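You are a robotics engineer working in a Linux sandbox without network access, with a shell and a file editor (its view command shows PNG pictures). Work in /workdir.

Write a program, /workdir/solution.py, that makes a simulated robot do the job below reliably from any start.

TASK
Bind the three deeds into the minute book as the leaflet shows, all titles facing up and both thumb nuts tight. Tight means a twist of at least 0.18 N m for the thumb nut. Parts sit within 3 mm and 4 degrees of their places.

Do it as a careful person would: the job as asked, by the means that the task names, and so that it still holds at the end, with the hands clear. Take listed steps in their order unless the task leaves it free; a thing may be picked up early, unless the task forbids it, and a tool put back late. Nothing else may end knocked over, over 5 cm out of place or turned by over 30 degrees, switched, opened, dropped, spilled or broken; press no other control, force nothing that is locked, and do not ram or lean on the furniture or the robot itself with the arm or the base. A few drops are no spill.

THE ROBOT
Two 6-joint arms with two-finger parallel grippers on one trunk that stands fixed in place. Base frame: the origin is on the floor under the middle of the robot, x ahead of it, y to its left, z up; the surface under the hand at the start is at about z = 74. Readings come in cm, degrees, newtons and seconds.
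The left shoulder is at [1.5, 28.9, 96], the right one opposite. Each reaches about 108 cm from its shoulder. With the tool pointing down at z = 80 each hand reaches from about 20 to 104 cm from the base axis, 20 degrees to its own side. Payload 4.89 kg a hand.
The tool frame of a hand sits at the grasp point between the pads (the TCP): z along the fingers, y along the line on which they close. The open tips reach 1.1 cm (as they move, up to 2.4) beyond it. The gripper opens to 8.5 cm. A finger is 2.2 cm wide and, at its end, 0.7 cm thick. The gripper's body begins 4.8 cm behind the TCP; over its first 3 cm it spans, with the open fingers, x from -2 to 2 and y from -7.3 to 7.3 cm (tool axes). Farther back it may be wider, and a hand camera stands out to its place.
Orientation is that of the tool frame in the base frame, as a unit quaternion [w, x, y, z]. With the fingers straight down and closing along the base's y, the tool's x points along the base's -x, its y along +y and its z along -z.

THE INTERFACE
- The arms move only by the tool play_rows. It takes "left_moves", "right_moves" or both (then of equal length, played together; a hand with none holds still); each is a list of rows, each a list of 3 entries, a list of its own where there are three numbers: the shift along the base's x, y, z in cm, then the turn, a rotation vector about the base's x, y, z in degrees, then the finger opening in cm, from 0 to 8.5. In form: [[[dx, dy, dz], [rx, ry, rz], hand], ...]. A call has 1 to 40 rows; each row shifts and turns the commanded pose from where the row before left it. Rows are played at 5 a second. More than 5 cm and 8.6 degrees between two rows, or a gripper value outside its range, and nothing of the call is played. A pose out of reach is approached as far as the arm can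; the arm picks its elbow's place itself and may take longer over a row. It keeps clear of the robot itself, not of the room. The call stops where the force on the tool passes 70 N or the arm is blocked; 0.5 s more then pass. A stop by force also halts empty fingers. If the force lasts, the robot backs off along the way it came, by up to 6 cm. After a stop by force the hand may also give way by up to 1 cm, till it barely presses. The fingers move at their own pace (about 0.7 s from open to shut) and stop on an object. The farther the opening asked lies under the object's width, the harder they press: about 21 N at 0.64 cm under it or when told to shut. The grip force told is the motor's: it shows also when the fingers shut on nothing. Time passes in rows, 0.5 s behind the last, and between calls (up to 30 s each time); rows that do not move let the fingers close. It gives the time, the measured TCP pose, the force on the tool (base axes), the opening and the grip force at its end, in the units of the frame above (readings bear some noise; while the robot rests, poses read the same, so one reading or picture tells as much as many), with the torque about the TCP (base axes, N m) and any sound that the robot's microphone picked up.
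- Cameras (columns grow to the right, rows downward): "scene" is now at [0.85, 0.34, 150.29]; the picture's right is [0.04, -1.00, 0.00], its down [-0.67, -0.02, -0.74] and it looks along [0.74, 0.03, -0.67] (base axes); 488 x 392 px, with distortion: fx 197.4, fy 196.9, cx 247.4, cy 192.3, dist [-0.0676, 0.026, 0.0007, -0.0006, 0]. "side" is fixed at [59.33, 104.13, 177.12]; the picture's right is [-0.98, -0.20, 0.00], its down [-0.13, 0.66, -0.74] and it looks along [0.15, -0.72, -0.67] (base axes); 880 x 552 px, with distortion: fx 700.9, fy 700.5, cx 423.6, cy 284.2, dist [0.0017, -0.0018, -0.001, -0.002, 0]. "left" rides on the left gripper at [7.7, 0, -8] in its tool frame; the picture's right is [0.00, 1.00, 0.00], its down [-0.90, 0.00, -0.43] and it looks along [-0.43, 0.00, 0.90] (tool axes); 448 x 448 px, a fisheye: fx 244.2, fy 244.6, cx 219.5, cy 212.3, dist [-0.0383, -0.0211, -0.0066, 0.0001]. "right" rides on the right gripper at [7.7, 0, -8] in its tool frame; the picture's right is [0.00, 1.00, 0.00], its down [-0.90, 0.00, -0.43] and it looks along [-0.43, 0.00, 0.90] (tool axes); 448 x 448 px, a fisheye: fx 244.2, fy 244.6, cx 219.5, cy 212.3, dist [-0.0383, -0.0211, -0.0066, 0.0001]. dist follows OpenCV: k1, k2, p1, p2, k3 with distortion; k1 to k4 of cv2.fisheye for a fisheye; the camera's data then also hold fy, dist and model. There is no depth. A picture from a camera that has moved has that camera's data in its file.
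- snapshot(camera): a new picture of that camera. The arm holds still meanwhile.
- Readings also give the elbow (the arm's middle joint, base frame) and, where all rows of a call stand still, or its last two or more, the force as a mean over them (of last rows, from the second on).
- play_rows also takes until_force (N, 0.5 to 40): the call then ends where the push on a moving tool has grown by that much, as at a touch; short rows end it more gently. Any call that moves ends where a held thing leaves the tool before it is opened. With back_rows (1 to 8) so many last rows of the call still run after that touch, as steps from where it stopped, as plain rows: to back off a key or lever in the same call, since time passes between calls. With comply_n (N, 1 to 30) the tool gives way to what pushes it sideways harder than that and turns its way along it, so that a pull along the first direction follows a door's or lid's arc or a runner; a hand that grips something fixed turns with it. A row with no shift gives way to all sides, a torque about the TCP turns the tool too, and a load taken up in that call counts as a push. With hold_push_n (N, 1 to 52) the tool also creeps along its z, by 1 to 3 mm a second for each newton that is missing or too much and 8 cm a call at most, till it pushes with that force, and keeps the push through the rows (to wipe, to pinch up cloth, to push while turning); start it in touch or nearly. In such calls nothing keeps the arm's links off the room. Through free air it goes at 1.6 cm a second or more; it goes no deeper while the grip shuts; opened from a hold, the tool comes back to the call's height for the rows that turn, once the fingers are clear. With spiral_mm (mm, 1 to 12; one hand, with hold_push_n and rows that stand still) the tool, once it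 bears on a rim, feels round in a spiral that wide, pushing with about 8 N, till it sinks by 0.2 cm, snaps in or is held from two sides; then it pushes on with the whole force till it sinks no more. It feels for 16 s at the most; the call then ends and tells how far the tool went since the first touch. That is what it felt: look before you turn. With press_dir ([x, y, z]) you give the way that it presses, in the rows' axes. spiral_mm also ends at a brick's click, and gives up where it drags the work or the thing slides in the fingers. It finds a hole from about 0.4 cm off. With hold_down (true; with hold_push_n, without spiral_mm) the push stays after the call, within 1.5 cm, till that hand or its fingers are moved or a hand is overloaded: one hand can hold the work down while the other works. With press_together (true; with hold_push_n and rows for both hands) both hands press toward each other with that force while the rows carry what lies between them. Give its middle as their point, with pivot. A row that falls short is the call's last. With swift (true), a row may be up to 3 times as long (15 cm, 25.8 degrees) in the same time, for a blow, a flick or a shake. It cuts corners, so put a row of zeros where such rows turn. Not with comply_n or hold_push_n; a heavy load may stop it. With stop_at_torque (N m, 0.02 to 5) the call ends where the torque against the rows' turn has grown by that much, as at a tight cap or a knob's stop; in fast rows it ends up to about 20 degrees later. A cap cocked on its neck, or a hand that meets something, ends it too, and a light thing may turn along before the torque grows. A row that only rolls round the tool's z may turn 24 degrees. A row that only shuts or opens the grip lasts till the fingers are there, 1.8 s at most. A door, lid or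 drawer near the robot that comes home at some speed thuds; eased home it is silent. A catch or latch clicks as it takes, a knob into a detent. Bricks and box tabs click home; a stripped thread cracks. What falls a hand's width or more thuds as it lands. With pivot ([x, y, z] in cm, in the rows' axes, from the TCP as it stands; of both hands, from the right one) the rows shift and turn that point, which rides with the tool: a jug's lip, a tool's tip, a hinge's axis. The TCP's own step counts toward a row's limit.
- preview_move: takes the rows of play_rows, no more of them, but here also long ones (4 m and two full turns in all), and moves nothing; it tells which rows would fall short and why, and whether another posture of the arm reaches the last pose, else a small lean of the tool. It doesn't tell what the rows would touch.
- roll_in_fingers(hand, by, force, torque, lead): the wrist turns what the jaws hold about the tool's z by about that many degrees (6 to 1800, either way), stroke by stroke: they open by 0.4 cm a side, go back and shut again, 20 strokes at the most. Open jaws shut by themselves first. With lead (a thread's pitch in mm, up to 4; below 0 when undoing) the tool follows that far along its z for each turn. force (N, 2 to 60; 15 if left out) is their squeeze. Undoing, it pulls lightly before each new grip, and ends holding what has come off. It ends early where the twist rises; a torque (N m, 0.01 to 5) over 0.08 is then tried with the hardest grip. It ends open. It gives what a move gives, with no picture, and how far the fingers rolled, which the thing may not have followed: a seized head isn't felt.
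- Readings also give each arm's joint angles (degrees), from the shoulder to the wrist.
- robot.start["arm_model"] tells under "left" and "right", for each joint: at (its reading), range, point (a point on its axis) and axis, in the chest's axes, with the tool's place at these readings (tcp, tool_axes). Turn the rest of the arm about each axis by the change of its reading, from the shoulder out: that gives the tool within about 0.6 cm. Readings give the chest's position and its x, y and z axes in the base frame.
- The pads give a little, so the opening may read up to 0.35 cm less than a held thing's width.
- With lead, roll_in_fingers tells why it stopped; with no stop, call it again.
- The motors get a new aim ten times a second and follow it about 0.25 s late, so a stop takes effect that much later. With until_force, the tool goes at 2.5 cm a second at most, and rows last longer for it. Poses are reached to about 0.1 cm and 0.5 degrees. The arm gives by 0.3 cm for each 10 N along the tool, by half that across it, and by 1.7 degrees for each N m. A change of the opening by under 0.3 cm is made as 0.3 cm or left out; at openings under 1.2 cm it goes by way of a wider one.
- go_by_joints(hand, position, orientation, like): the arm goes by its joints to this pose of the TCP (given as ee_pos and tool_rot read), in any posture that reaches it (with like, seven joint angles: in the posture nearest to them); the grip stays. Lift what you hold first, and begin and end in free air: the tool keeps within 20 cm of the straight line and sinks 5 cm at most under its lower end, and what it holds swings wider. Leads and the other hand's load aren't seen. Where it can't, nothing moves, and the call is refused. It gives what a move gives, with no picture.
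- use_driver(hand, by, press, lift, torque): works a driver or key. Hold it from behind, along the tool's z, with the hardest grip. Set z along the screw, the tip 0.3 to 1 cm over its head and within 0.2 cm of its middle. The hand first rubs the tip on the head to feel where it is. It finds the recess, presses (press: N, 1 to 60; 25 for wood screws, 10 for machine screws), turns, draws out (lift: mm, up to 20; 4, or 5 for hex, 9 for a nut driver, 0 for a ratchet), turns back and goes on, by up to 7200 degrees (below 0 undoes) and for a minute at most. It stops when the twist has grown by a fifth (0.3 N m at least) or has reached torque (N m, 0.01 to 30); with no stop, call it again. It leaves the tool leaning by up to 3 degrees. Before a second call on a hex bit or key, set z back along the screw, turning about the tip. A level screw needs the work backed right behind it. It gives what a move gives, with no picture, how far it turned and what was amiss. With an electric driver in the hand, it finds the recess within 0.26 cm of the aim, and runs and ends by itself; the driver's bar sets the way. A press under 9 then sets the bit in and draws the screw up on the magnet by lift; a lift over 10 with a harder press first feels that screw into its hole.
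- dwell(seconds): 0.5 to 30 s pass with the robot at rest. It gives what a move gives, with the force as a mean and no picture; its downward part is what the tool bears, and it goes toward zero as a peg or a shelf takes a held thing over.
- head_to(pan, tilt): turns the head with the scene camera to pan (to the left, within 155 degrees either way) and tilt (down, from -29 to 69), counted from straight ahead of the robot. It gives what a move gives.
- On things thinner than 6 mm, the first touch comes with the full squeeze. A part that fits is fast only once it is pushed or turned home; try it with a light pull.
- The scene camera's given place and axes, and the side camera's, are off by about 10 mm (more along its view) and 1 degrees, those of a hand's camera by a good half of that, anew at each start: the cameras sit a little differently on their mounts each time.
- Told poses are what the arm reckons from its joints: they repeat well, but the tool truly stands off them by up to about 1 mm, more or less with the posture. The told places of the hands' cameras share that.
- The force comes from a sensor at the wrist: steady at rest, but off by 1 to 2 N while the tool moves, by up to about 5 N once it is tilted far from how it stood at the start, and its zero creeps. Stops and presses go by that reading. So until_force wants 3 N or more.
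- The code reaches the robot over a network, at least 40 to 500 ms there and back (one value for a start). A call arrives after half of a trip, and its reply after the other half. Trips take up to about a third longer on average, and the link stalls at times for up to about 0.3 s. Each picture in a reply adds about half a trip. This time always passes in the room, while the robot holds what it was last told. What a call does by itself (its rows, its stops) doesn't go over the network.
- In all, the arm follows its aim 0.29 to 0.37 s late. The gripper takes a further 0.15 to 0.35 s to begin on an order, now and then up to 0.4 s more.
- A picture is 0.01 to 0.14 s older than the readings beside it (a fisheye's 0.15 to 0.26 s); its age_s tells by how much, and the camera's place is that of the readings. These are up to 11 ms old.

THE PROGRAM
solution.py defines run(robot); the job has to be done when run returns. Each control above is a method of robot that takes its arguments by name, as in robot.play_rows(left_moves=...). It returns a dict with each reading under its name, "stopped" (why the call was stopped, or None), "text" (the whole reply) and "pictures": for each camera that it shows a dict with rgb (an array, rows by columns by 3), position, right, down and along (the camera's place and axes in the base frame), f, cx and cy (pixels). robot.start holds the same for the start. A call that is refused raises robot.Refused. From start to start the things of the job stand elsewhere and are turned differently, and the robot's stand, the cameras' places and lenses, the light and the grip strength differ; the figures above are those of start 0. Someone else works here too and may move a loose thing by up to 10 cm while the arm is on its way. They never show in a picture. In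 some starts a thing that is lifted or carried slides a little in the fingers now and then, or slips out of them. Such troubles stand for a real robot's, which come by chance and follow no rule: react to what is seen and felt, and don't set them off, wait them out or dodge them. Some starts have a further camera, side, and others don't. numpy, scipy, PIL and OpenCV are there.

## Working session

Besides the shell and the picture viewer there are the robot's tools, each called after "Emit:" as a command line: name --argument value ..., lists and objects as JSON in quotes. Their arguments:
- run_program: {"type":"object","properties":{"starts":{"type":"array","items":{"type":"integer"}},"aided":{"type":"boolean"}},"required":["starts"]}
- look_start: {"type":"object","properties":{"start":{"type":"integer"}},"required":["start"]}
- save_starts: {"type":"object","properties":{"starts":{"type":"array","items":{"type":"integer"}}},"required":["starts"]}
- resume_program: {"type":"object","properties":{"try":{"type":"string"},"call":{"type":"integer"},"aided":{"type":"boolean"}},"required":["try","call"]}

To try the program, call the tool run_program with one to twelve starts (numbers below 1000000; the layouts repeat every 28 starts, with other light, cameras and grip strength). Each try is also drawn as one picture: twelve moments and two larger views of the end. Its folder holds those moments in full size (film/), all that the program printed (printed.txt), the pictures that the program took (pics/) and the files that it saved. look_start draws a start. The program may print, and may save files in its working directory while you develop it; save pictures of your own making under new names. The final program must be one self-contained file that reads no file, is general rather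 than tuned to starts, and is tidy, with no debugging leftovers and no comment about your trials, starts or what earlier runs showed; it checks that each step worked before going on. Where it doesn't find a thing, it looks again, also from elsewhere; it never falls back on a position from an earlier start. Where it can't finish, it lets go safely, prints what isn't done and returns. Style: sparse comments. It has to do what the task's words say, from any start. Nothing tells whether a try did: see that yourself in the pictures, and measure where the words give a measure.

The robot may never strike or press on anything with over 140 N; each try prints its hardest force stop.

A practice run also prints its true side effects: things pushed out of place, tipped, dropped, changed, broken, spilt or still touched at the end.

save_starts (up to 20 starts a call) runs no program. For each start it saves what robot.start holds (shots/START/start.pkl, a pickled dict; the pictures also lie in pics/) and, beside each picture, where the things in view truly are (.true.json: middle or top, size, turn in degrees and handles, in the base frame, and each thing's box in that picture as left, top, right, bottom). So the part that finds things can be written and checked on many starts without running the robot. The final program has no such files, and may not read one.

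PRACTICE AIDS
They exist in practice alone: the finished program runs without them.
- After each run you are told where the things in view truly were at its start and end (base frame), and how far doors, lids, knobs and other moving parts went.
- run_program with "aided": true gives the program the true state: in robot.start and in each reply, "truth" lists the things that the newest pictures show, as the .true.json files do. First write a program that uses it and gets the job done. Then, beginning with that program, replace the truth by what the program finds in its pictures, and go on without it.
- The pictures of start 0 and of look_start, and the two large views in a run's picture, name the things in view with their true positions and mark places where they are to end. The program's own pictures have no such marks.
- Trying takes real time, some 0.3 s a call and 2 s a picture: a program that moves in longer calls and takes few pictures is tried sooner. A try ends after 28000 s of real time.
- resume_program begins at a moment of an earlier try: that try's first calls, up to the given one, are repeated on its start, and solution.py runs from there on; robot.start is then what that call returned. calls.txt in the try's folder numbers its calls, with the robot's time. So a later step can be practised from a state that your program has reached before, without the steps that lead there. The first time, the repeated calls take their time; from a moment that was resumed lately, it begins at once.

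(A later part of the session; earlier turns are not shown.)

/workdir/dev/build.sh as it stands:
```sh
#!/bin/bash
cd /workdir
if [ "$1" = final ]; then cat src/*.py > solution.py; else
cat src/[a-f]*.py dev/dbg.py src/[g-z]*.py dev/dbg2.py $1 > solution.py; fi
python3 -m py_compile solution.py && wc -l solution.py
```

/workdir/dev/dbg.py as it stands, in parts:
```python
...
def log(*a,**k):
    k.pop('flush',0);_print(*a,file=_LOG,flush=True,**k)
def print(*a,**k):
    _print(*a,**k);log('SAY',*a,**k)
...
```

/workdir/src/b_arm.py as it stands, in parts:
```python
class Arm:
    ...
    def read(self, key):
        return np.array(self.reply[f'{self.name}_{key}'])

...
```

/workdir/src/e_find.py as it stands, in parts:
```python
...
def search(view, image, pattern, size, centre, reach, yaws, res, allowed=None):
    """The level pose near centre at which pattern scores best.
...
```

```bash
cd /workdir && sed -n '/STEP fetch/,$p' runs/036_start125/log.txt | sed 's/| yellow.*clamp bar[^;]*;//; s/back board.*//; s/dR \[[^]]*\]//' | cut -c1-200 | head -90
```

```text
STEP fetch tipped nut t=696
  t=702 r [ 54.96 -50.   112.03] dP [-0.04 -0.    0.03]  F [0.5, -0.1, 0.5] M [0.0, 0.09, 0.02] g 8.48 0.1
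  t=707 l [79.21  7.13 90.08] dP [-0.05  0.03  0.08]  F [0.8, 0.7, 0.5] M [-0.13, 0.12, 0.0] g 2.6 0.0
LOOK v007 left  thumb nut [91.2, 19.2, 83.4] y-24.0 t0.0 z[82.6, 84.2]; thumb nut [77.0, -0.1, 76.2] y-34.0 t94.0 z[74.8, 77.7]; 
FIND find_nut Found(point=([77.11, -0.33, 75.  ]), yaw=170, score=np.float32(0.81449723), part=tipped nut) 0.2s
STEP seize left tipped nut t=707
  t=710 l [77.56  1.34 89.5 ] dP [-0.04 -0.02  0.  ]  F [1.1, 0.8, 0.1] M [-0.14, 0.15, 0.0] g 3.49 0.0
  t=711 l [77.59  1.33 87.05] dP [-0.01 -0.03  0.05]  F [1.2, 0.4, 0.1] M [-0.08, 0.17, 0.0] g 3.49 0.0
  t=715 l [77.6   1.37 77.92] dP [0.   0.01 0.  ]  F [1.2, 1.5, 0.1] M [-0.23, 0.15, 0.01] g 3.49 0.0
  t=717 l [77.6   1.37 77.93] dP [0.   0.01 0.01]  F [1.1, 1.1, 0.4] M [-0.15, 0.16, -0.01] g 2.48 40.1
  t=718 l [77.59  1.39 86.95] dP [-0.01  0.03 -0.05]  F [1.4, 1.2, -1.0] M [-0.2, 0.2, -0.03] g 2.48 39.8
  t=721 l [75.98 20.1  86.95] dP [-0.04 -0.01 -0.05]  F [1.3, 0.2, 0.0] M [-0.01, 0.13, -0.03] g 2.48 39.6
  t=724 l [76.01 20.14 84.49] dP [0. 0. 0.]  F [1.8, 1.3, 1.2] M [-0.2, 0.22, -0.02] g 2.48 40.4 NOTOK q [  2  41   0  78 116  76  78] stopped in row 12 (left hand): the force on the tool changed by a
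  t=726 l [76.01 20.14 84.49] dP [0. 0. 0.]  F [1.9, 1.2, 0.5] M [-0.18, 0.26, -0.03] g 3.68 0.1
  t=727 l [75.97 20.15 89.45] dP [-0.04  0.01 -0.05]  F [0.4, 1.1, 0.5] M [-0.13, 0.05, -0.03] g 3.68 0.1
  t=730 l [ 81.99  23.49 105.2 ] dP [ 0.01 -0.04 -0.02]  F [0.8, 0.7, -0.3] M [-0.11, 0.1, -0.02] g 8.53 0.1
LOOK v008 left  thumb nut [91.2, 19.2, 83.4] y-24.0 t0.0 z[82.6, 84.2]; thumb nut [75.6, 18.7, 82.8] y-37.0 t94.0 z[81.3, 84.3]; 
FIND find_nut Found(point=([75.5 , 18.29, 81.6 ]), yaw=170, score=np.float32(0.8595572), part=tipped nut) 0.2s
FIND find_nut None 0.0s
FIND find_bar None 0.6s
  t=733 l [83.12 19.64 90.06] dP [ 0.04 -0.01  0.06]  F [0.3, 1.0, 1.6] M [-0.14, 0.04, -0.01] g 2.65 0.2
LOOK v009 left  thumb nut [91.2, 19.2, 83.4] y-24.0 t0.0 z[82.6, 84.2]; thumb nut [75.6, 18.7, 82.8] y-37.0 t94.0 z[81.3, 84.3]; 
FIND find_nut Found(point=([75.54, 18.53, 81.6 ]), yaw=170, score=np.float32(0.8371838), part=tipped nut) 0.2s
STEP tip_over tipped nut 80.00000000000003 t=733
STEP seize left thumb nut t=733
  t=736 l [75.89 20.44 89.53] dP [ 0.01 -0.01  0.03]  F [3.6, 1.2, -0.3] M [-0.17, 0.27, -0.31] g 3.51 0.0
  t=737 l [75.92 20.41 87.  ] dP [ 0.04 -0.04  0.  ]  F [2.8, 0.6, -0.4] M [-0.13, 0.22, -0.26] g 3.51 0.2
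  t=739 l [75.9  20.41 84.13] dP [ 0.02 -0.04 -0.02]  F [2.8, 1.1, -0.2] M [-0.17, 0.23, -0.25] g 3.51 0.0
  t=741 l [75.91 20.41 84.13] dP [ 0.03 -0.04 -0.02]  F [2.9, 1.1, 0.2] M [-0.18, 0.21, -0.23] g 2.48 39.8
  t=745 l [75.33 17.26 85.89] dP [ 0.01 -0.04  0.04]  F [-1.2, 0.8, 1.9] M [-0.31, -0.08, -0.15] g 2.48 39.7
  t=747 l [75.35 17.28 84.24] dP [0. 0. 0.]  F [-1.4, 0.9, 2.8] M [-0.31, -0.17, -0.23] g 2.48 39.8 NOTOK q [ 21  50   0  70 111 129 104] stopped in row 8 (left hand): the force on the tool changed by
  t=749 l [75.35 17.28 84.25] dP [0.   0.   0.01]  F [-1.3, 0.6, 2.3] M [-0.28, -0.12, -0.19] g 3.49 0.1
  t=750 l [75.35 17.29 89.48] dP [ 0.    0.01 -0.02]  F [-1.5, 0.0, 1.8] M [-0.15, -0.16, -0.19] g 3.49 0.0
  t=753 l [ 81.93  23.52 105.27] dP [-0.05 -0.01  0.05]  F [0.6, 0.9, 0.8] M [-0.16, 0.09, -0.01] g 8.53 0.0
LOOK v010 left  thumb nut [91.2, 19.2, 83.4] y-24.0 t0.0 z[82.6, 84.2]; thumb nut [75.5, 18.4, 82.4] y70.0 t0.0 z[81.6, 83.2]; 
FIND find_nut Found(point=([75.54, 18.25, 81.6 ]), yaw=0, score=np.float32(0.9917497), part=thumb nut) 0.2s
FIND find_nut None 0.0s
FIND find_bar None 0.6s
  t=756 l [83.14 19.58 90.02] dP [ 0.02 -0.03  0.02]  F [0.2, 1.3, 1.1] M [-0.21, 0.03, -0.01] g 3.56 0.0
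LOOK v011 left  thumb nut [91.2, 19.2, 83.4] y-24.0 t0.0 z[82.6, 84.2]; thumb nut [75.5, 18.4, 82.4] y70.0 t0.0 z[81.6, 83.2]; 
FIND find_nut Found(point=([75.5 , 18.33, 81.6 ]), yaw=0, score=np.float32(0.93503106), part=thumb nut) 0.2s
STEP seize left thumb nut t=756
  t=758 l [74.92 18.23 89.59] dP [-0.12 -0.01  0.09]  F [0.0, 1.2, 1.5] M [-0.17, 0.1, -0.12] g 3.56 0.1
  t=759 l [74.96 18.24 87.02] dP [-0.08 -0.    0.02]  F [-0.3, 1.5, 2.6] M [-0.24, 0.17, -0.12] g 3.56 0.0
  t=761 l [75.03 18.25 84.48] dP [-0.01  0.01  0.02]  F [-0.2, 1.7, 1.7] M [-0.25, 0.11, -0.16] g 3.56 0.0
  t=762 l [75.02 18.26 84.47] dP [-0.02  0.02  0.01]  F [-0.2, 1.7, 1.7] M [-0.23, 0.12, -0.14] g 2.48 39.8
  t=763 l [75.   18.25 87.59] dP [-0.04  0.01  0.02]  F [0.0, 1.9, 0.8] M [-0.24, 0.07, -0.19] g 2.48 39.9
  t=766 l [91.06 27.18 87.58] dP [-0.08  0.06  0.01]  F [-0.6, 1.1, 0.8] M [-0.15, 0.03, -0.11] g 2.48 39.2
  t=768 l [91.06 27.1  86.07] dP [0. 0. 0.]  F [-0.8, 0.7, 2.0] M [-0.15, 0.01, -0.06] g 2.48 40.0 NOTOK q [  3  50   0  77 161  98  11] stopped in row 8 (left hand): the force on the tool changed by 
  t=769 l [91.05 27.1  86.07] dP [-0.01  0.    0.25]  F [-1.3, 0.8, 5.0] M [-0.14, 0.03, -0.05] g 2.48 39.8
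  t=772 l [91.16 27.54 86.1 ] dP [-0.02  0.05  0.28]  F [0.0, 2.2, 4.5] M [-0.1, 0.2, -0.12] g 2.48 39.5
  t=772 l [91.17 27.54 86.11] dP [ 0.01 -0.   -0.34]  F [0.9, 1.6, -8.2] M [-0.06, 0.19, -0.14] g 2.48 39.6
  t=773 l [91.17 27.54 86.11] dP [ 0.01 -0.    0.01]  F [-1.4, 1.9, -5.9] M [-0.05, 0.26, -0.12] g 2.48 39.7
  t=775 l [91.17 27.54 86.11] dP [ 0.01 -0.    0.01]  F [0.7, 1.0, 0.6] M [-0.13, 0.09, -0.09] g 3.36 0.0
  t=778 l [91.14 27.01 86.16] dP [0.05 0.02 0.06]  F [-0.7, 1.1, 1.2] M [-0.18, 0.0, -0.15] g 3.36 0.0
  t=779 l [91.12 27.   85.39] dP [0.   0.02 0.03]  F [-0.5, 1.0, 1.7] M [-0.19, 0.04, -0.11] g 3.36 0.0
  t=781 l [91.13 26.97 85.39] dP [ 0.01 -0.01  0.03]  F [0.1, -0.6, 1.5] M [-0.23, -0.02, -0.12] g 2.48 39.8
  t=782 l [91.13 26.97 85.39] dP [ 0.   -0.    0.03]  F [-0.2, -0.8, 1.4] M [-0.2, -0.04, -0.12] g 2.48 39.4
  t=786 l [91.25 27.61 85.36] dP [0.02 0.06 0.  ]  F [0.1, 2.9, -0.4] M [-0.12, 0.1, -0.08] g 2.48 40.2
  t=788 l [91.24 27.57 85.37] dP [0.01 0.02 0.01]  F [1.4, 0.8, -0.2] M [-0.15, 0.12, -0.11] g 3.36 0.1
STROKE [91.57 27.24 83.4 ] 0.03 (-57.0, [91.5, 27.2, 83.9])
STEP spin -9.814364814834374 25 t=788
  t=790 l [91.12 27.27 85.36] dP [0.01 0.01 0.  ]  F [0.0, 1.8, 1.4] M [-0.21, 0.09, -0.13] g 3.36 0.0
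  t=835 l [91.04 27.4  85.41] dP [0.03 0.06 0.05]  F [0.2, 1.4, 1.2] M [-0.14, 0.08, -0.12] g 3.36 0.0
  t=837 l [91.12 26.95 85.39] dP [ 0.04 -0.01  0.03]  F [-1.2, 1.2, 1.3] M [-0.2, -0.06, -0.18] g 3.36 0.0
  t=838 l [91.25 27.04 85.38] dP [0.09 0.04 0.02]  F [-1.1, 1.0, 0.9] M [-0.14, -0.06, -0.13] g 3.36 0.0
  t=839 l [91.24 27.06 85.38] dP [0.08 0.06 0.02]  F [-1.7, 2.0, 1.5] M [-0.14, -0.03, -0.13] g 2.48 40.7
  t=840 l [91.24 27.06 85.38] dP [0.09 0.05 0.02]  F [-1.4, 2.0, 1.5] M [-0.14, 0.0, -0.12] g 2.48 39.6
  t=845 l [91.32 27.59 85.36] dP [ 0.07 -0.02  0.  ]  F [2.2, -1.5, 0.6] M [-0.2, 0.14, -0.11] g 2.48 40.3
  t=846 l [91.3  27.69 85.38] dP [0.05 0.08 0.02]  F [1.2, 0.9, -0.3] M [-0.16, 0.08, -0.09] g 3.36 0.1
STROKE [91.59 27.28 83.4 ] -0.02 (-84.0, [91.6, 27.2, 83.4])
STEP spin -9.814364814834374 4 t=846
  t=848 l [91.13 27.34 85.45] dP [0.02 0.03 0.09]  F [-0.1, 1.0, 1.1] M [-0.11, 0.09, -0.08] g 3.36 0.0
  t=856 l [91.06 27.39 85.34] dP [ 0.03  0.02 -0.02]  F [0.4, 0.8, 0.9] M [-0.1, 0.09, -0.07] g 3.36 0.0
  t=858 l [91.13 27.04 85.41] dP [0.03 0.05 0.05]  F [-1.5, 1.0, 2.1] M [-0.22, -0.02, -0.15] g 3.36 0.0
  t=859 l [91.24 27.1  85.43] dP [0.05 0.06 0.07]  F [-1.4, 1.0, 1.8] M [-0.22, -0.04, -0.15] g 3.36 0.1
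  t=861 l [91.24 27.08 85.43] dP [0.05 0.04 0.07]  F [-1.6, 0.1, 1.6] M [-0.38, -0.17, -0.17] g 2.48 39.5
  t=862 l [91.24 27.08 85.43] dP [0.05 0.03 0.07]  F [-1.9, 0.3, 2.4] M [-0.24, 0.0, -0.14] g 2.48 39.5
  t=869 l [91.47 27.41 85.49] dP [ 0.18 -0.22  0.13]  F [7.7, -4.8, 2.0] M [-0.31, 0.11, 0.16] g 2.48 39.3
  t=871 l [91.47 27.39 85.49] dP [ 0.18 -0.24  0.13]  F [1.3, 1.0, -0.2] M [-0.15, 0.12, -0.13] g 3.32 0.1
STROKE [91.58 27.28 83.4 ] 0.29 (54.0, [91.4, 27.4, 83.4])
  t=875 l [91.22 27.06 85.45] dP [0.03 0.01 0.09]  F [-0.3, 0.9, 1.4] M [-0.14, 0.06, -0.12] g 3.32 0.1
  t=876 l [91.21 27.08 85.42] dP [0.03 0.03 0.06]  F [-0.1, 0.9, 1.5] M [-0.15, 0.09, -0.1] g 3.32 0.1
  t=877 l [91.2  27.17 85.35] dP [ 0.02  0.12 -0.01]  F [-2.2, 3.5, 2.1] M [-0.24, 0.02, -0.13] g 2.48 40.0
  t=878 l [91.2  27.16 85.35] dP [ 0.07  0.03 -0.01]  F [-0.5, 1.4, 1.8] M [-0.21, -0.01, -0.16] g 2.48 39.6
  t=882 l [91.62 27.39 85.47] dP [0. 0. 0.]  F [5.2, 0.7, 0.9] M [-0.22, -0.1, -0.24] g 2.44 39.7 NOTOK q [  1  50   0  78 164  92   3] stopped in row 9 (left hand): the torque grew by the amount aske
  t=884 l [91.62 27.4  85.47] dP [0.   0.01 0.  ]  F [-0.7, 0.9, 1.2] M [-0.12, 0.01, -0.08] g 3.28 0.1
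STROKE [91.54 27.36 83.4 ] 0.35 (53.0, [91.4, 27.4, 83.4])
STEP wring -9.814364814834374 t=884
  t=885 l [91.48 27.47 85.5 ] dP [-0.12  0.04  0.03]  F [-0.9, 1.1, 2.0] M [-0.23, 0.02, -0.16] g 6.48 0.0
```

```bash
cd /workdir && rm -rf w/src_036 && cp -r src w/src_036 && dev/build.sh
```

```text
1193 solution.py
```

Emit:
run_program --starts '[208,210,212,213,216,217,219,220,221,222,224,226]'

```text
start 208: the program ran to its end; ended at 842 s after 387 calls; force stops 0; side effects: none; picture: runs/037_start208/film.png
truly, at the start (base frame, cm): yellow punched deed middle [73.9, -33.2, 85.5], turned -14.0 degrees; green punched deed middle [85.5, 30.0, 85.5], turned 171.0 degrees; blue punched deed middle [76.1, -24.4, 85.5], turned -14.0 degrees; red book cover middle [86.9, 38.9, 86.0], turned 171.0 degrees; clamp bar middle [67.4, 8.2, 74.5], turned 78.0 degrees; thumb nut middle [69.3, 25.8, 74.8], turned 93.0 degrees; thumb nut middle [66.5, -4.3, 74.8], turned 148.0 degrees; back board middle [84.2, 1.9, 81.2], turned -97.0 degrees; deed holder middle [86.2, 34.4, 77.0], turned -99.0 degrees; deed holder middle [75.0, -28.8, 77.0], turned -104.0 degrees
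truly, at the end (base frame, cm): yellow punched deed middle [84.2, 1.9, 79.7], turned -97.0 degrees; green punched deed middle [84.2, 1.9, 80.3], turned -97.0 degrees; blue punched deed middle [84.2, 1.9, 80.9], turned -97.0 degrees; red book cover middle [84.3, 1.9, 81.4], turned -97.0 degrees; clamp bar middle [93.3, 0.7, 82.1], turned 83.0 degrees; thumb nut middle [93.8, 4.7, 83.4], turned 59.0 degrees; thumb nut middle [92.8, -3.3, 83.4], turned 135.0 degrees
The deeds are bound and both nuts are tight.

start 210: the program ran to its end; ended at 810 s after 333 calls; force stops 0; side effects: none; picture: runs/037_start210/film.png
truly, at the start (base frame, cm): yellow punched deed middle [77.2, -13.3, 85.5], turned 2.0 degrees; green punched deed middle [78.7, 42.4, 85.5], turned -175.0 degrees; blue punched deed middle [76.9, -4.3, 85.5], turned 2.0 degrees; red book cover middle [77.8, 51.4, 86.0], turned -175.0 degrees; clamp bar middle [62.2, 17.9, 74.5], turned -71.0 degrees; thumb nut middle [58.2, 45.7, 74.8], turned 16.0 degrees; thumb nut middle [75.0, -26.9, 74.8], turned 167.0 degrees; deed holder middle [77.1, -8.8, 77.0], turned -88.0 degrees; back board middle [79.2, 19.7, 81.2], turned -84.0 degrees
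truly, at the end (base frame, cm): yellow punched deed middle [79.2, 19.7, 79.7], turned -84.0 degrees; green punched deed middle [79.2, 19.8, 80.3], turned -84.0 degrees; blue punched deed middle [79.1, 19.8, 80.9], turned -84.0 degrees; red book cover middle [79.2, 19.8, 81.4], turned -84.0 degrees; clamp bar middle [88.3, 20.7, 82.1], turned -85.0 degrees; thumb nut middle [87.9, 24.7, 83.4], turned -38.0 degrees; thumb nut middle [88.7, 16.7, 83.4], turned -177.0 degrees; deed holder middle [78.3, 47.0, 77.0], turned -84.0 degrees
The deeds are bound and both nuts are tight.

start 212: the program ran to its end; ended at 791 s after 364 calls; force stops 0; side effects: none; picture: runs/037_start212/film.png
truly, at the start (base frame, cm): yellow punched deed middle [88.0, -20.3, 85.5], turned 20.0 degrees; green punched deed middle [93.6, 44.3, 85.5], turned 167.0 degrees; blue punched deed middle [84.9, -11.8, 85.5], turned 20.0 degrees; red book cover middle [95.5, 53.1, 86.0], turned 167.0 degrees; clamp bar middle [72.7, 13.8, 74.5], turned -101.0 degrees; thumb nut middle [75.5, 34.6, 74.8], turned 161.0 degrees; thumb nut middle [70.0, 2.4, 74.8], turned -180.0 degrees
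truly, at the end (base frame, cm): yellow punched deed middle [89.5, 17.2, 79.7], turned -94.0 degrees; green punched deed middle [89.5, 17.2, 80.3], turned -94.0 degrees; blue punched deed middle [89.6, 17.2, 80.9], turned -94.0 degrees; red book cover middle [89.5, 17.3, 81.4], turned -94.0 degrees; clamp bar middle [98.7, 16.5, 82.1], turned -94.0 degrees; thumb nut middle [98.9, 20.5, 83.4], turned 121.0 degrees; thumb nut middle [98.3, 12.5, 83.4], turned 118.0 degrees
the right arm did not get through (stopped in row 8 (right hand): the held thing left the tool; the commanded pose is now the measured one); trying again
the left arm did not get through (stopped in row 5 (left hand): the held thing left the tool; the commanded pose is now the measured one); trying again
the left arm did not get through (stopped in row 5 (left hand): the held thing left the tool; the commanded pose is now the measured one); trying again
The deeds are bound and both nuts are tight.

start 213: the program ran to its end; ended at 849 s after 390 calls; force stops 0; side effects: none; picture: runs/037_start213/film.png
truly, at the start (base frame, cm): yellow punched deed middle [88.9, -33.8, 85.5], turned 6.0 degrees; green punched deed middle [84.6, 30.2, 85.5], turned -177.0 degrees; blue punched deed middle [87.9, -24.9, 85.5], turned 6.0 degrees; red book cover middle [84.1, 39.2, 86.0], turned -177.0 degrees; clamp bar middle [72.4, 23.4, 74.5], turned 179.0 degrees; thumb nut middle [66.0, -4.2, 74.8], turned -107.0 degrees; thumb nut middle [66.4, 11.0, 74.8], turned 140.0 degrees; back board middle [82.5, 3.8, 81.2], turned -94.0 degrees; deed holder middle [84.3, 34.7, 77.0], turned -87.0 degrees
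truly, at the end (base frame, cm): yellow punched deed middle [82.6, 3.9, 79.7], turned -95.0 degrees; green punched deed middle [82.6, 3.9, 80.3], turned -95.0 degrees; blue punched deed middle [82.6, 3.8, 80.9], turned -94.0 degrees; red book cover middle [82.6, 3.8, 81.4], turned -94.0 degrees; clamp bar middle [91.7, 3.3, 82.1], turned 86.0 degrees; thumb nut middle [92.0, 7.2, 83.4], turned -155.0 degrees; thumb nut middle [91.4, -0.8, 83.4], turned 126.0 degrees
the thumb nut was missed; trying again
the left arm did not get through (stopped in row 1 (left hand): the held thing left the tool; the commanded pose is now the measured one); trying again
the left arm did not get through (stopped in row 7 (left hand): the held thing left the tool; the commanded pose is now the measured one); trying again
The deeds are bound and both nuts are tight.

start 216: the program ran to its end; ended at 1022 s after 446 calls; force stops 0; side effects: none; picture: runs/037_start216/film.png
truly, at the start (base frame, cm): yellow punched deed middle [84.1, -12.6, 85.5], turned -6.0 degrees; green punched deed middle [84.0, 55.0, 85.5], turned -168.0 degrees; blue punched deed middle [85.1, -3.6, 85.5], turned -6.0 degrees; red book cover middle [82.0, 63.8, 86.0], turned -168.0 degrees; clamp bar middle [66.0, 31.1, 74.5], turned 93.0 degrees; thumb nut middle [66.8, 45.0, 74.8], turned -85.0 degrees; thumb nut middle [79.5, -20.3, 74.8], turned 151.0 degrees; back board middle [82.8, 23.9, 81.2], turned -91.0 degrees; deed holder middle [83.0, 59.4, 77.0], turned -78.0 degrees; deed holder middle [84.6, -8.1, 77.0], turned -96.0 degrees
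truly, at the end (base frame, cm): yellow punched deed middle [82.8, 24.0, 79.7], turned -91.0 degrees; green punched deed middle [82.8, 24.0, 80.3], turned -91.0 degrees; blue punched deed middle [82.8, 24.0, 80.9], turned -91.0 degrees; red book cover middle [82.8, 24.1, 81.4], turned -91.0 degrees; clamp bar middle [92.0, 23.9, 82.1], turned -91.0 degrees; thumb nut middle [91.9, 19.8, 83.4], turned 169.0 degrees; thumb nut middle [92.0, 27.8, 83.4], turned 133.0 degrees
the right arm did not get through (stopped in row 6 (right hand): the held thing left the tool; the commanded pose is now the measured one); trying again
the left arm did not get through (stopped in row 1 (left hand): the held thing left the tool; the commanded pose is now the measured one); trying again
The deeds are bound and both nuts are tight.

start 217: the program ran to its end; ended at 744 s after 344 calls; force stops 0; side effects: none; picture: runs/037_start217/film.png
truly, at the start (base frame, cm): yellow punched deed middle [81.0, -19.3, 85.5], turned 2.0 degrees; green punched deed middle [79.6, 47.3, 85.5], turned -176.0 degrees; blue punched deed middle [80.6, -10.3, 85.5], turned 2.0 degrees; red book cover middle [78.9, 56.3, 86.0], turned -176.0 degrees; clamp bar middle [63.0, 18.9, 74.5], turned 75.0 degrees; thumb nut middle [63.3, 35.3, 74.8], turned -79.0 degrees; thumb nut middle [65.2, -3.3, 74.8], turned -50.0 degrees; back board middle [81.1, 17.8, 81.2], turned -84.0 degrees; deed holder middle [79.2, 51.8, 77.0], turned -86.0 degrees; deed holder middle [80.8, -14.8, 77.0], turned -88.0 degrees
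truly, at the end (base frame, cm): yellow punched deed middle [81.1, 17.7, 79.7], turned -84.0 degrees; green punched deed middle [81.2, 17.8, 80.3], turned -84.0 degrees; blue punched deed middle [81.2, 17.8, 80.9], turned -84.0 degrees; red book cover middle [81.2, 17.8, 81.4], turned -84.0 degrees; clamp bar middle [90.3, 18.7, 82.1], turned 97.0 degrees; thumb nut middle [89.8, 22.8, 83.4], turned -118.0 degrees; thumb nut middle [90.7, 14.8, 83.4], turned -40.0 degrees; deed holder middle [79.2, 51.8, 77.0], turned -86.0 degrees
The deeds are bound and both nuts are tight.

start 219: the program ran to its end; ended at 847 s after 320 calls; force stops 0; side effects: none; picture: runs/037_start219/film.png
truly, at the start (base frame, cm): yellow punched deed middle [86.3, -20.3, 85.5], turned -7.0 degrees; green punched deed middle [88.1, 47.2, 85.5], turned -177.0 degrees; blue punched deed middle [87.3, -11.3, 85.5], turned -7.0 degrees; red book cover middle [87.7, 56.2, 86.0], turned -177.0 degrees; clamp bar middle [66.6, 2.2, 74.5], turned -114.0 degrees; thumb nut middle [71.6, 38.7, 74.8], turned 83.0 degrees; thumb nut middle [84.2, -4.0, 74.8], turned -79.0 degrees; back board middle [83.6, 17.7, 81.2], turned -91.0 degrees
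truly, at the end (base frame, cm): yellow punched deed middle [83.7, 17.6, 79.7], turned -91.0 degrees; green punched deed middle [83.7, 17.6, 80.3], turned -91.0 degrees; blue punched deed middle [83.7, 17.6, 80.9], turned -91.0 degrees; red book cover middle [83.6, 17.7, 81.4], turned -91.0 degrees; clamp bar middle [92.9, 17.5, 82.1], turned -91.0 degrees; thumb nut middle [92.9, 21.5, 83.4], turned 97.0 degrees; thumb nut middle [92.8, 13.5, 83.4], turned -179.0 degrees
The deeds are bound and both nuts are tight.

start 220: the program ran to its end; ended at 977 s after 417 calls; force stops 0; side effects: none; picture: runs/037_start220/film.png
truly, at the start (base frame, cm): yellow punched deed middle [85.7, -21.2, 85.5], turned -3.0 degrees; green punched deed middle [79.7, 40.4, 85.5], turned 167.0 degrees; blue punched deed middle [86.2, -12.2, 85.5], turned -3.0 degrees; red book cover middle [81.7, 49.2, 86.0], turned 167.0 degrees; clamp bar middle [68.4, 2.7, 74.5], turned -77.0 degrees; thumb nut middle [72.5, 31.2, 74.8], turned 101.0 degrees; thumb nut middle [91.4, -34.6, 74.8], turned 110.0 degrees; back board middle [85.3, 11.6, 81.2], turned -90.0 degrees
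truly, at the end (base frame, cm): yellow punched deed middle [85.3, 11.6, 79.7], turned -91.0 degrees; green punched deed middle [85.2, 11.6, 80.3], turned -91.0 degrees; blue punched deed middle [85.3, 11.6, 80.9], turned -91.0 degrees; red book cover middle [85.3, 11.5, 81.4], turned -91.0 degrees; clamp bar middle [94.4, 11.5, 82.1], turned -90.0 degrees; thumb nut middle [94.5, 15.5, 83.4], turned 21.0 degrees; thumb nut middle [94.4, 7.5, 83.4], turned 78.0 degrees; deed holder middle [80.7, 44.9, 77.0], turned -102.0 degrees
the left arm did not get through (stopped in row 5 (left hand): the held thing left the tool; the commanded pose is now the measured one); trying again
the left arm did not get through (stopped in row 5 (left hand): the held thing left the tool; the commanded pose is now the measured one); trying again
The deeds are bound and both nuts are tight.

start 221: the program ran to its end; ended at 888 s after 359 calls; force stops 0; side effects: none; picture: runs/037_start221/film.png
truly, at the start (base frame, cm): yellow punched deed middle [84.5, -37.2, 85.5], turned 17.0 degrees; green punched deed middle [85.6, 30.5, 85.5], turned 164.0 degrees; blue punched deed middle [81.9, -28.5, 85.5], turned 17.0 degrees; red book cover middle [88.0, 39.1, 86.0], turned 164.0 degrees; clamp bar middle [66.3, 17.6, 74.5], turned 102.0 degrees; thumb nut middle [79.2, 22.7, 74.8], turned -27.0 degrees; thumb nut middle [80.5, -17.4, 74.8], turned -160.0 degrees; deed holder middle [83.2, -32.9, 77.0], turned -73.0 degrees
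truly, at the end (base frame, cm): yellow punched deed middle [83.4, 1.7, 79.7], turned -96.0 degrees; green punched deed middle [83.4, 1.7, 80.3], turned -96.0 degrees; blue punched deed middle [83.4, 1.5, 80.9], turned -96.0 degrees; red book cover middle [83.5, 1.7, 81.4], turned -96.0 degrees; clamp bar middle [92.6, 0.8, 82.1], turned 84.0 degrees; thumb nut middle [93.0, 4.7, 83.4], turned -140.0 degrees; thumb nut middle [92.2, -3.3, 83.4], turned 174.0 degrees
the clamp bar was missed; trying again
The deeds are bound and both nuts are tight.

start 222: the program ran to its end; ended at 879 s after 363 calls; force stops 0; side effects: none; picture: runs/037_start222/film.png
truly, at the start (base frame, cm): yellow punched deed middle [74.1, -28.9, 85.5], turned -6.0 degrees; green punched deed middle [91.2, 34.0, 85.5], turned 180.0 degrees; blue punched deed middle [75.0, -19.9, 85.5], turned -6.0 degrees; red book cover middle [91.3, 43.0, 86.0], turned 180.0 degrees; clamp bar middle [66.0, 6.2, 74.5], turned 77.0 degrees; thumb nut middle [89.2, 25.5, 74.8], turned -80.0 degrees; thumb nut middle [63.5, -5.4, 74.8], turned 174.0 degrees; deed holder middle [74.5, -24.4, 77.0], turned -96.0 degrees; back board middle [82.3, 5.5, 81.2], turned -96.0 degrees
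truly, at the end (base frame, cm): yellow punched deed middle [82.4, 5.4, 79.7], turned -96.0 degrees; green punched deed middle [82.4, 5.5, 80.3], turned -96.0 degrees; blue punched deed middle [82.4, 5.4, 80.9], turned -96.0 degrees; red book cover middle [82.4, 5.4, 81.4], turned -96.0 degrees; clamp bar middle [91.5, 4.5, 82.1], turned 84.0 degrees; thumb nut middle [91.9, 8.5, 83.4], turned -43.0 degrees; thumb nut middle [91.1, 0.5, 83.4], turned 125.0 degrees
The deeds are bound and both nuts are tight.

start 224: the program ran to its end; ended at 918 s after 384 calls; force stops 0; side effects: none; picture: runs/037_start224/film.png
truly, at the start (base frame, cm): yellow punched deed middle [83.1, -32.5, 85.5], turned 1.0 degrees; green punched deed middle [82.8, 27.3, 85.5], turned 175.0 degrees; blue punched deed middle [83.0, -23.5, 85.5], turned 1.0 degrees; red book cover middle [83.6, 36.3, 86.0], turned 175.0 degrees; clamp bar middle [67.6, 12.8, 74.5], turned -95.0 degrees; thumb nut middle [86.3, 48.9, 74.8], turned -99.0 degrees; thumb nut middle [88.4, -16.8, 74.8], turned 90.0 degrees; deed holder middle [83.0, -28.0, 77.0], turned -89.0 degrees
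truly, at the end (base frame, cm): yellow punched deed middle [86.3, 4.1, 79.7], turned -95.0 degrees; green punched deed middle [86.3, 4.1, 80.3], turned -95.0 degrees; blue punched deed middle [86.4, 4.1, 80.9], turned -95.0 degrees; red book cover middle [86.3, 4.0, 81.4], turned -94.0 degrees; clamp bar middle [95.5, 3.2, 82.1], turned -95.0 degrees; thumb nut middle [95.8, 7.3, 83.4], turned -137.0 degrees; thumb nut middle [95.1, -0.7, 83.4], turned 16.0 degrees
The deeds are bound and both nuts are tight.

start 226: the program ran to its end; ended at 877 s after 346 calls; force stops 0; side effects: none; picture: runs/037_start226/film.png
truly, at the start (base frame, cm): yellow punched deed middle [75.4, -2.9, 85.5], turned -5.0 degrees; green punched deed middle [81.1, 58.4, 85.5], turned 177.0 degrees; blue punched deed middle [76.2, 6.1, 85.5], turned -5.0 degrees; red book cover middle [81.5, 67.4, 86.0], turned 177.0 degrees; clamp bar middle [63.9, 30.1, 74.5], turned -86.0 degrees; thumb nut middle [73.7, 48.6, 74.8], turned -57.0 degrees; thumb nut middle [58.2, 20.3, 74.8], turned -66.0 degrees; deed holder middle [75.8, 1.6, 77.0], turned -95.0 degrees
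truly, at the end (base frame, cm): yellow punched deed middle [79.4, 28.6, 79.7], turned -89.0 degrees; green punched deed middle [79.4, 28.6, 80.3], turned -89.0 degrees; blue punched deed middle [79.3, 28.7, 80.9], turned -89.0 degrees; red book cover middle [79.5, 28.7, 81.4], turned -89.0 degrees; clamp bar middle [88.6, 28.8, 82.1], turned -89.0 degrees; thumb nut middle [88.6, 32.9, 83.4], turned -176.0 degrees; thumb nut middle [88.7, 24.9, 83.4], turned -63.0 degrees
The deeds are bound and both nuts are tight.
```

```bash
cd /workdir; for r in runs/037*; do echo -n "$r: "; python3 - $r <<'E'
import sys,re
L=open(sys.argv[1]+'/log.txt').read().split('\n');out=[];wr=False;last=None
for l in L:
    if l.startswith('STEP screw'): out.append('\n     screw');wr=False
    if l.startswith('STEP spin'): out.append('spin')
    if l.startswith('STROKE'): out.append(l.split(']')[1].split()[0])
    if l.startswith('STEP wring'): wr=True;out.append('| wring')
    if l.startswith('WRUNG'): wr=False
    m=re.search(r'M \[.*?, .*?, (.*?)\] g ([\d.]+) ([\d.]+)',l)
    if m and wr:
        mz,g,f=map(float,m.groups())
        if f>10: last=(mz,f,'torque' in l)
        elif last: out.append('%.2f%s(%d)'%(last[0]-mz,'*'*last[2],last[1]));last=None
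print(*out)
E
done
```

```text
runs/037_start208: 
     screw -0.01 spin 0.21 0.18 | wring 0.17(21) 0.12(22) 0.20(21) 0.22(21) 0.16(22) 0.20(22) 
     screw 0.05 spin 0.2 0.35 | wring 0.26(21) 0.22(22) 0.32(22) 0.24(21) 0.22(21) 0.26(21)
runs/037_start210: 
     screw 0.0 spin 0.35 0.35 | wring 0.10(31) 
     screw 0.02 spin 0.35 0.35 | wring -0.31*(31)
runs/037_start212: 
     screw -0.02 spin 0.35 0.35 | wring -0.13*(31) 
     screw 0.03 spin 0.35 0.35 | wring 0.25(31)
runs/037_start213: 
     screw 0.07 spin 0.17 0.35 | wring -0.14*(32) 
     screw 
     screw 
     screw 0.01 spin 0.35 0.35 | wring -0.10*(32)
runs/037_start216: 
     screw 0.04 spin 0.35 0.35 | wring -0.15*(24) -0.13*(25) -0.27*(24) -0.33*(25) -0.35*(24) -0.27*(24) 
     screw 
     screw 0.02 spin 0.02 spin 0.35 0.35 | wring -0.07*(24) -0.26*(24) -0.25*(25) -0.25*(25) -0.13*(25) -0.23*(24)
runs/037_start217: 
     screw 0.02 spin 0.35 0.35 | wring -0.34*(39) 
     screw 0.03 spin 0.35 0.35 | wring -0.11*(40)
runs/037_start219: 
     screw 0.0 spin 0.23 0.14 | wring 0.02(33) 
     screw 0.08 0.03 spin 0.2 0.13 | wring 0.01(34)
runs/037_start220: 
     screw 0.05 spin 0.05 spin 0.35 0.35 | wring 0.25(26) 0.22(26) 0.18(26) 0.21(27) 0.20(27) 0.26(26) 
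     screw 0.03 spin 0.0 spin 0.28 0.23 | wring -0.20*(27) 0.35(26) 0.36(26) 0.25(27) 0.22(26) 0.26(26)
runs/037_start221: 
     screw 0.03 spin 0.0 spin 0.12 0.09 | wring 0.00(30) 
     screw -0.01 spin 0.02 spin 0.09 0.15 | wring 0.21(30)
runs/037_start222: 
     screw 0.02 spin 0.02 spin 0.35 0.35 | wring -0.16*(43) 
     screw 0.0 spin 0.01 spin 0.35 0.35 | wring -0.21*(44)
runs/037_start224: 
     screw 0.0 spin 0.35 0.35 | wring -0.16*(25) 0.25(25) 0.25(24) 0.02*(25) -0.09*(25) -0.24*(24) 
     screw 0.0 spin 0.11 0.35 | wring -0.14*(24) 0.12(24) 0.13(25) 0.05(25) 0.11(24) 0.08(24)
runs/037_start226: 
     screw 0.04 spin 0.35 0.35 | wring -0.27*(31) 
     screw 0.01 spin 0.24 0.35 | wring -0.11*(32)
```

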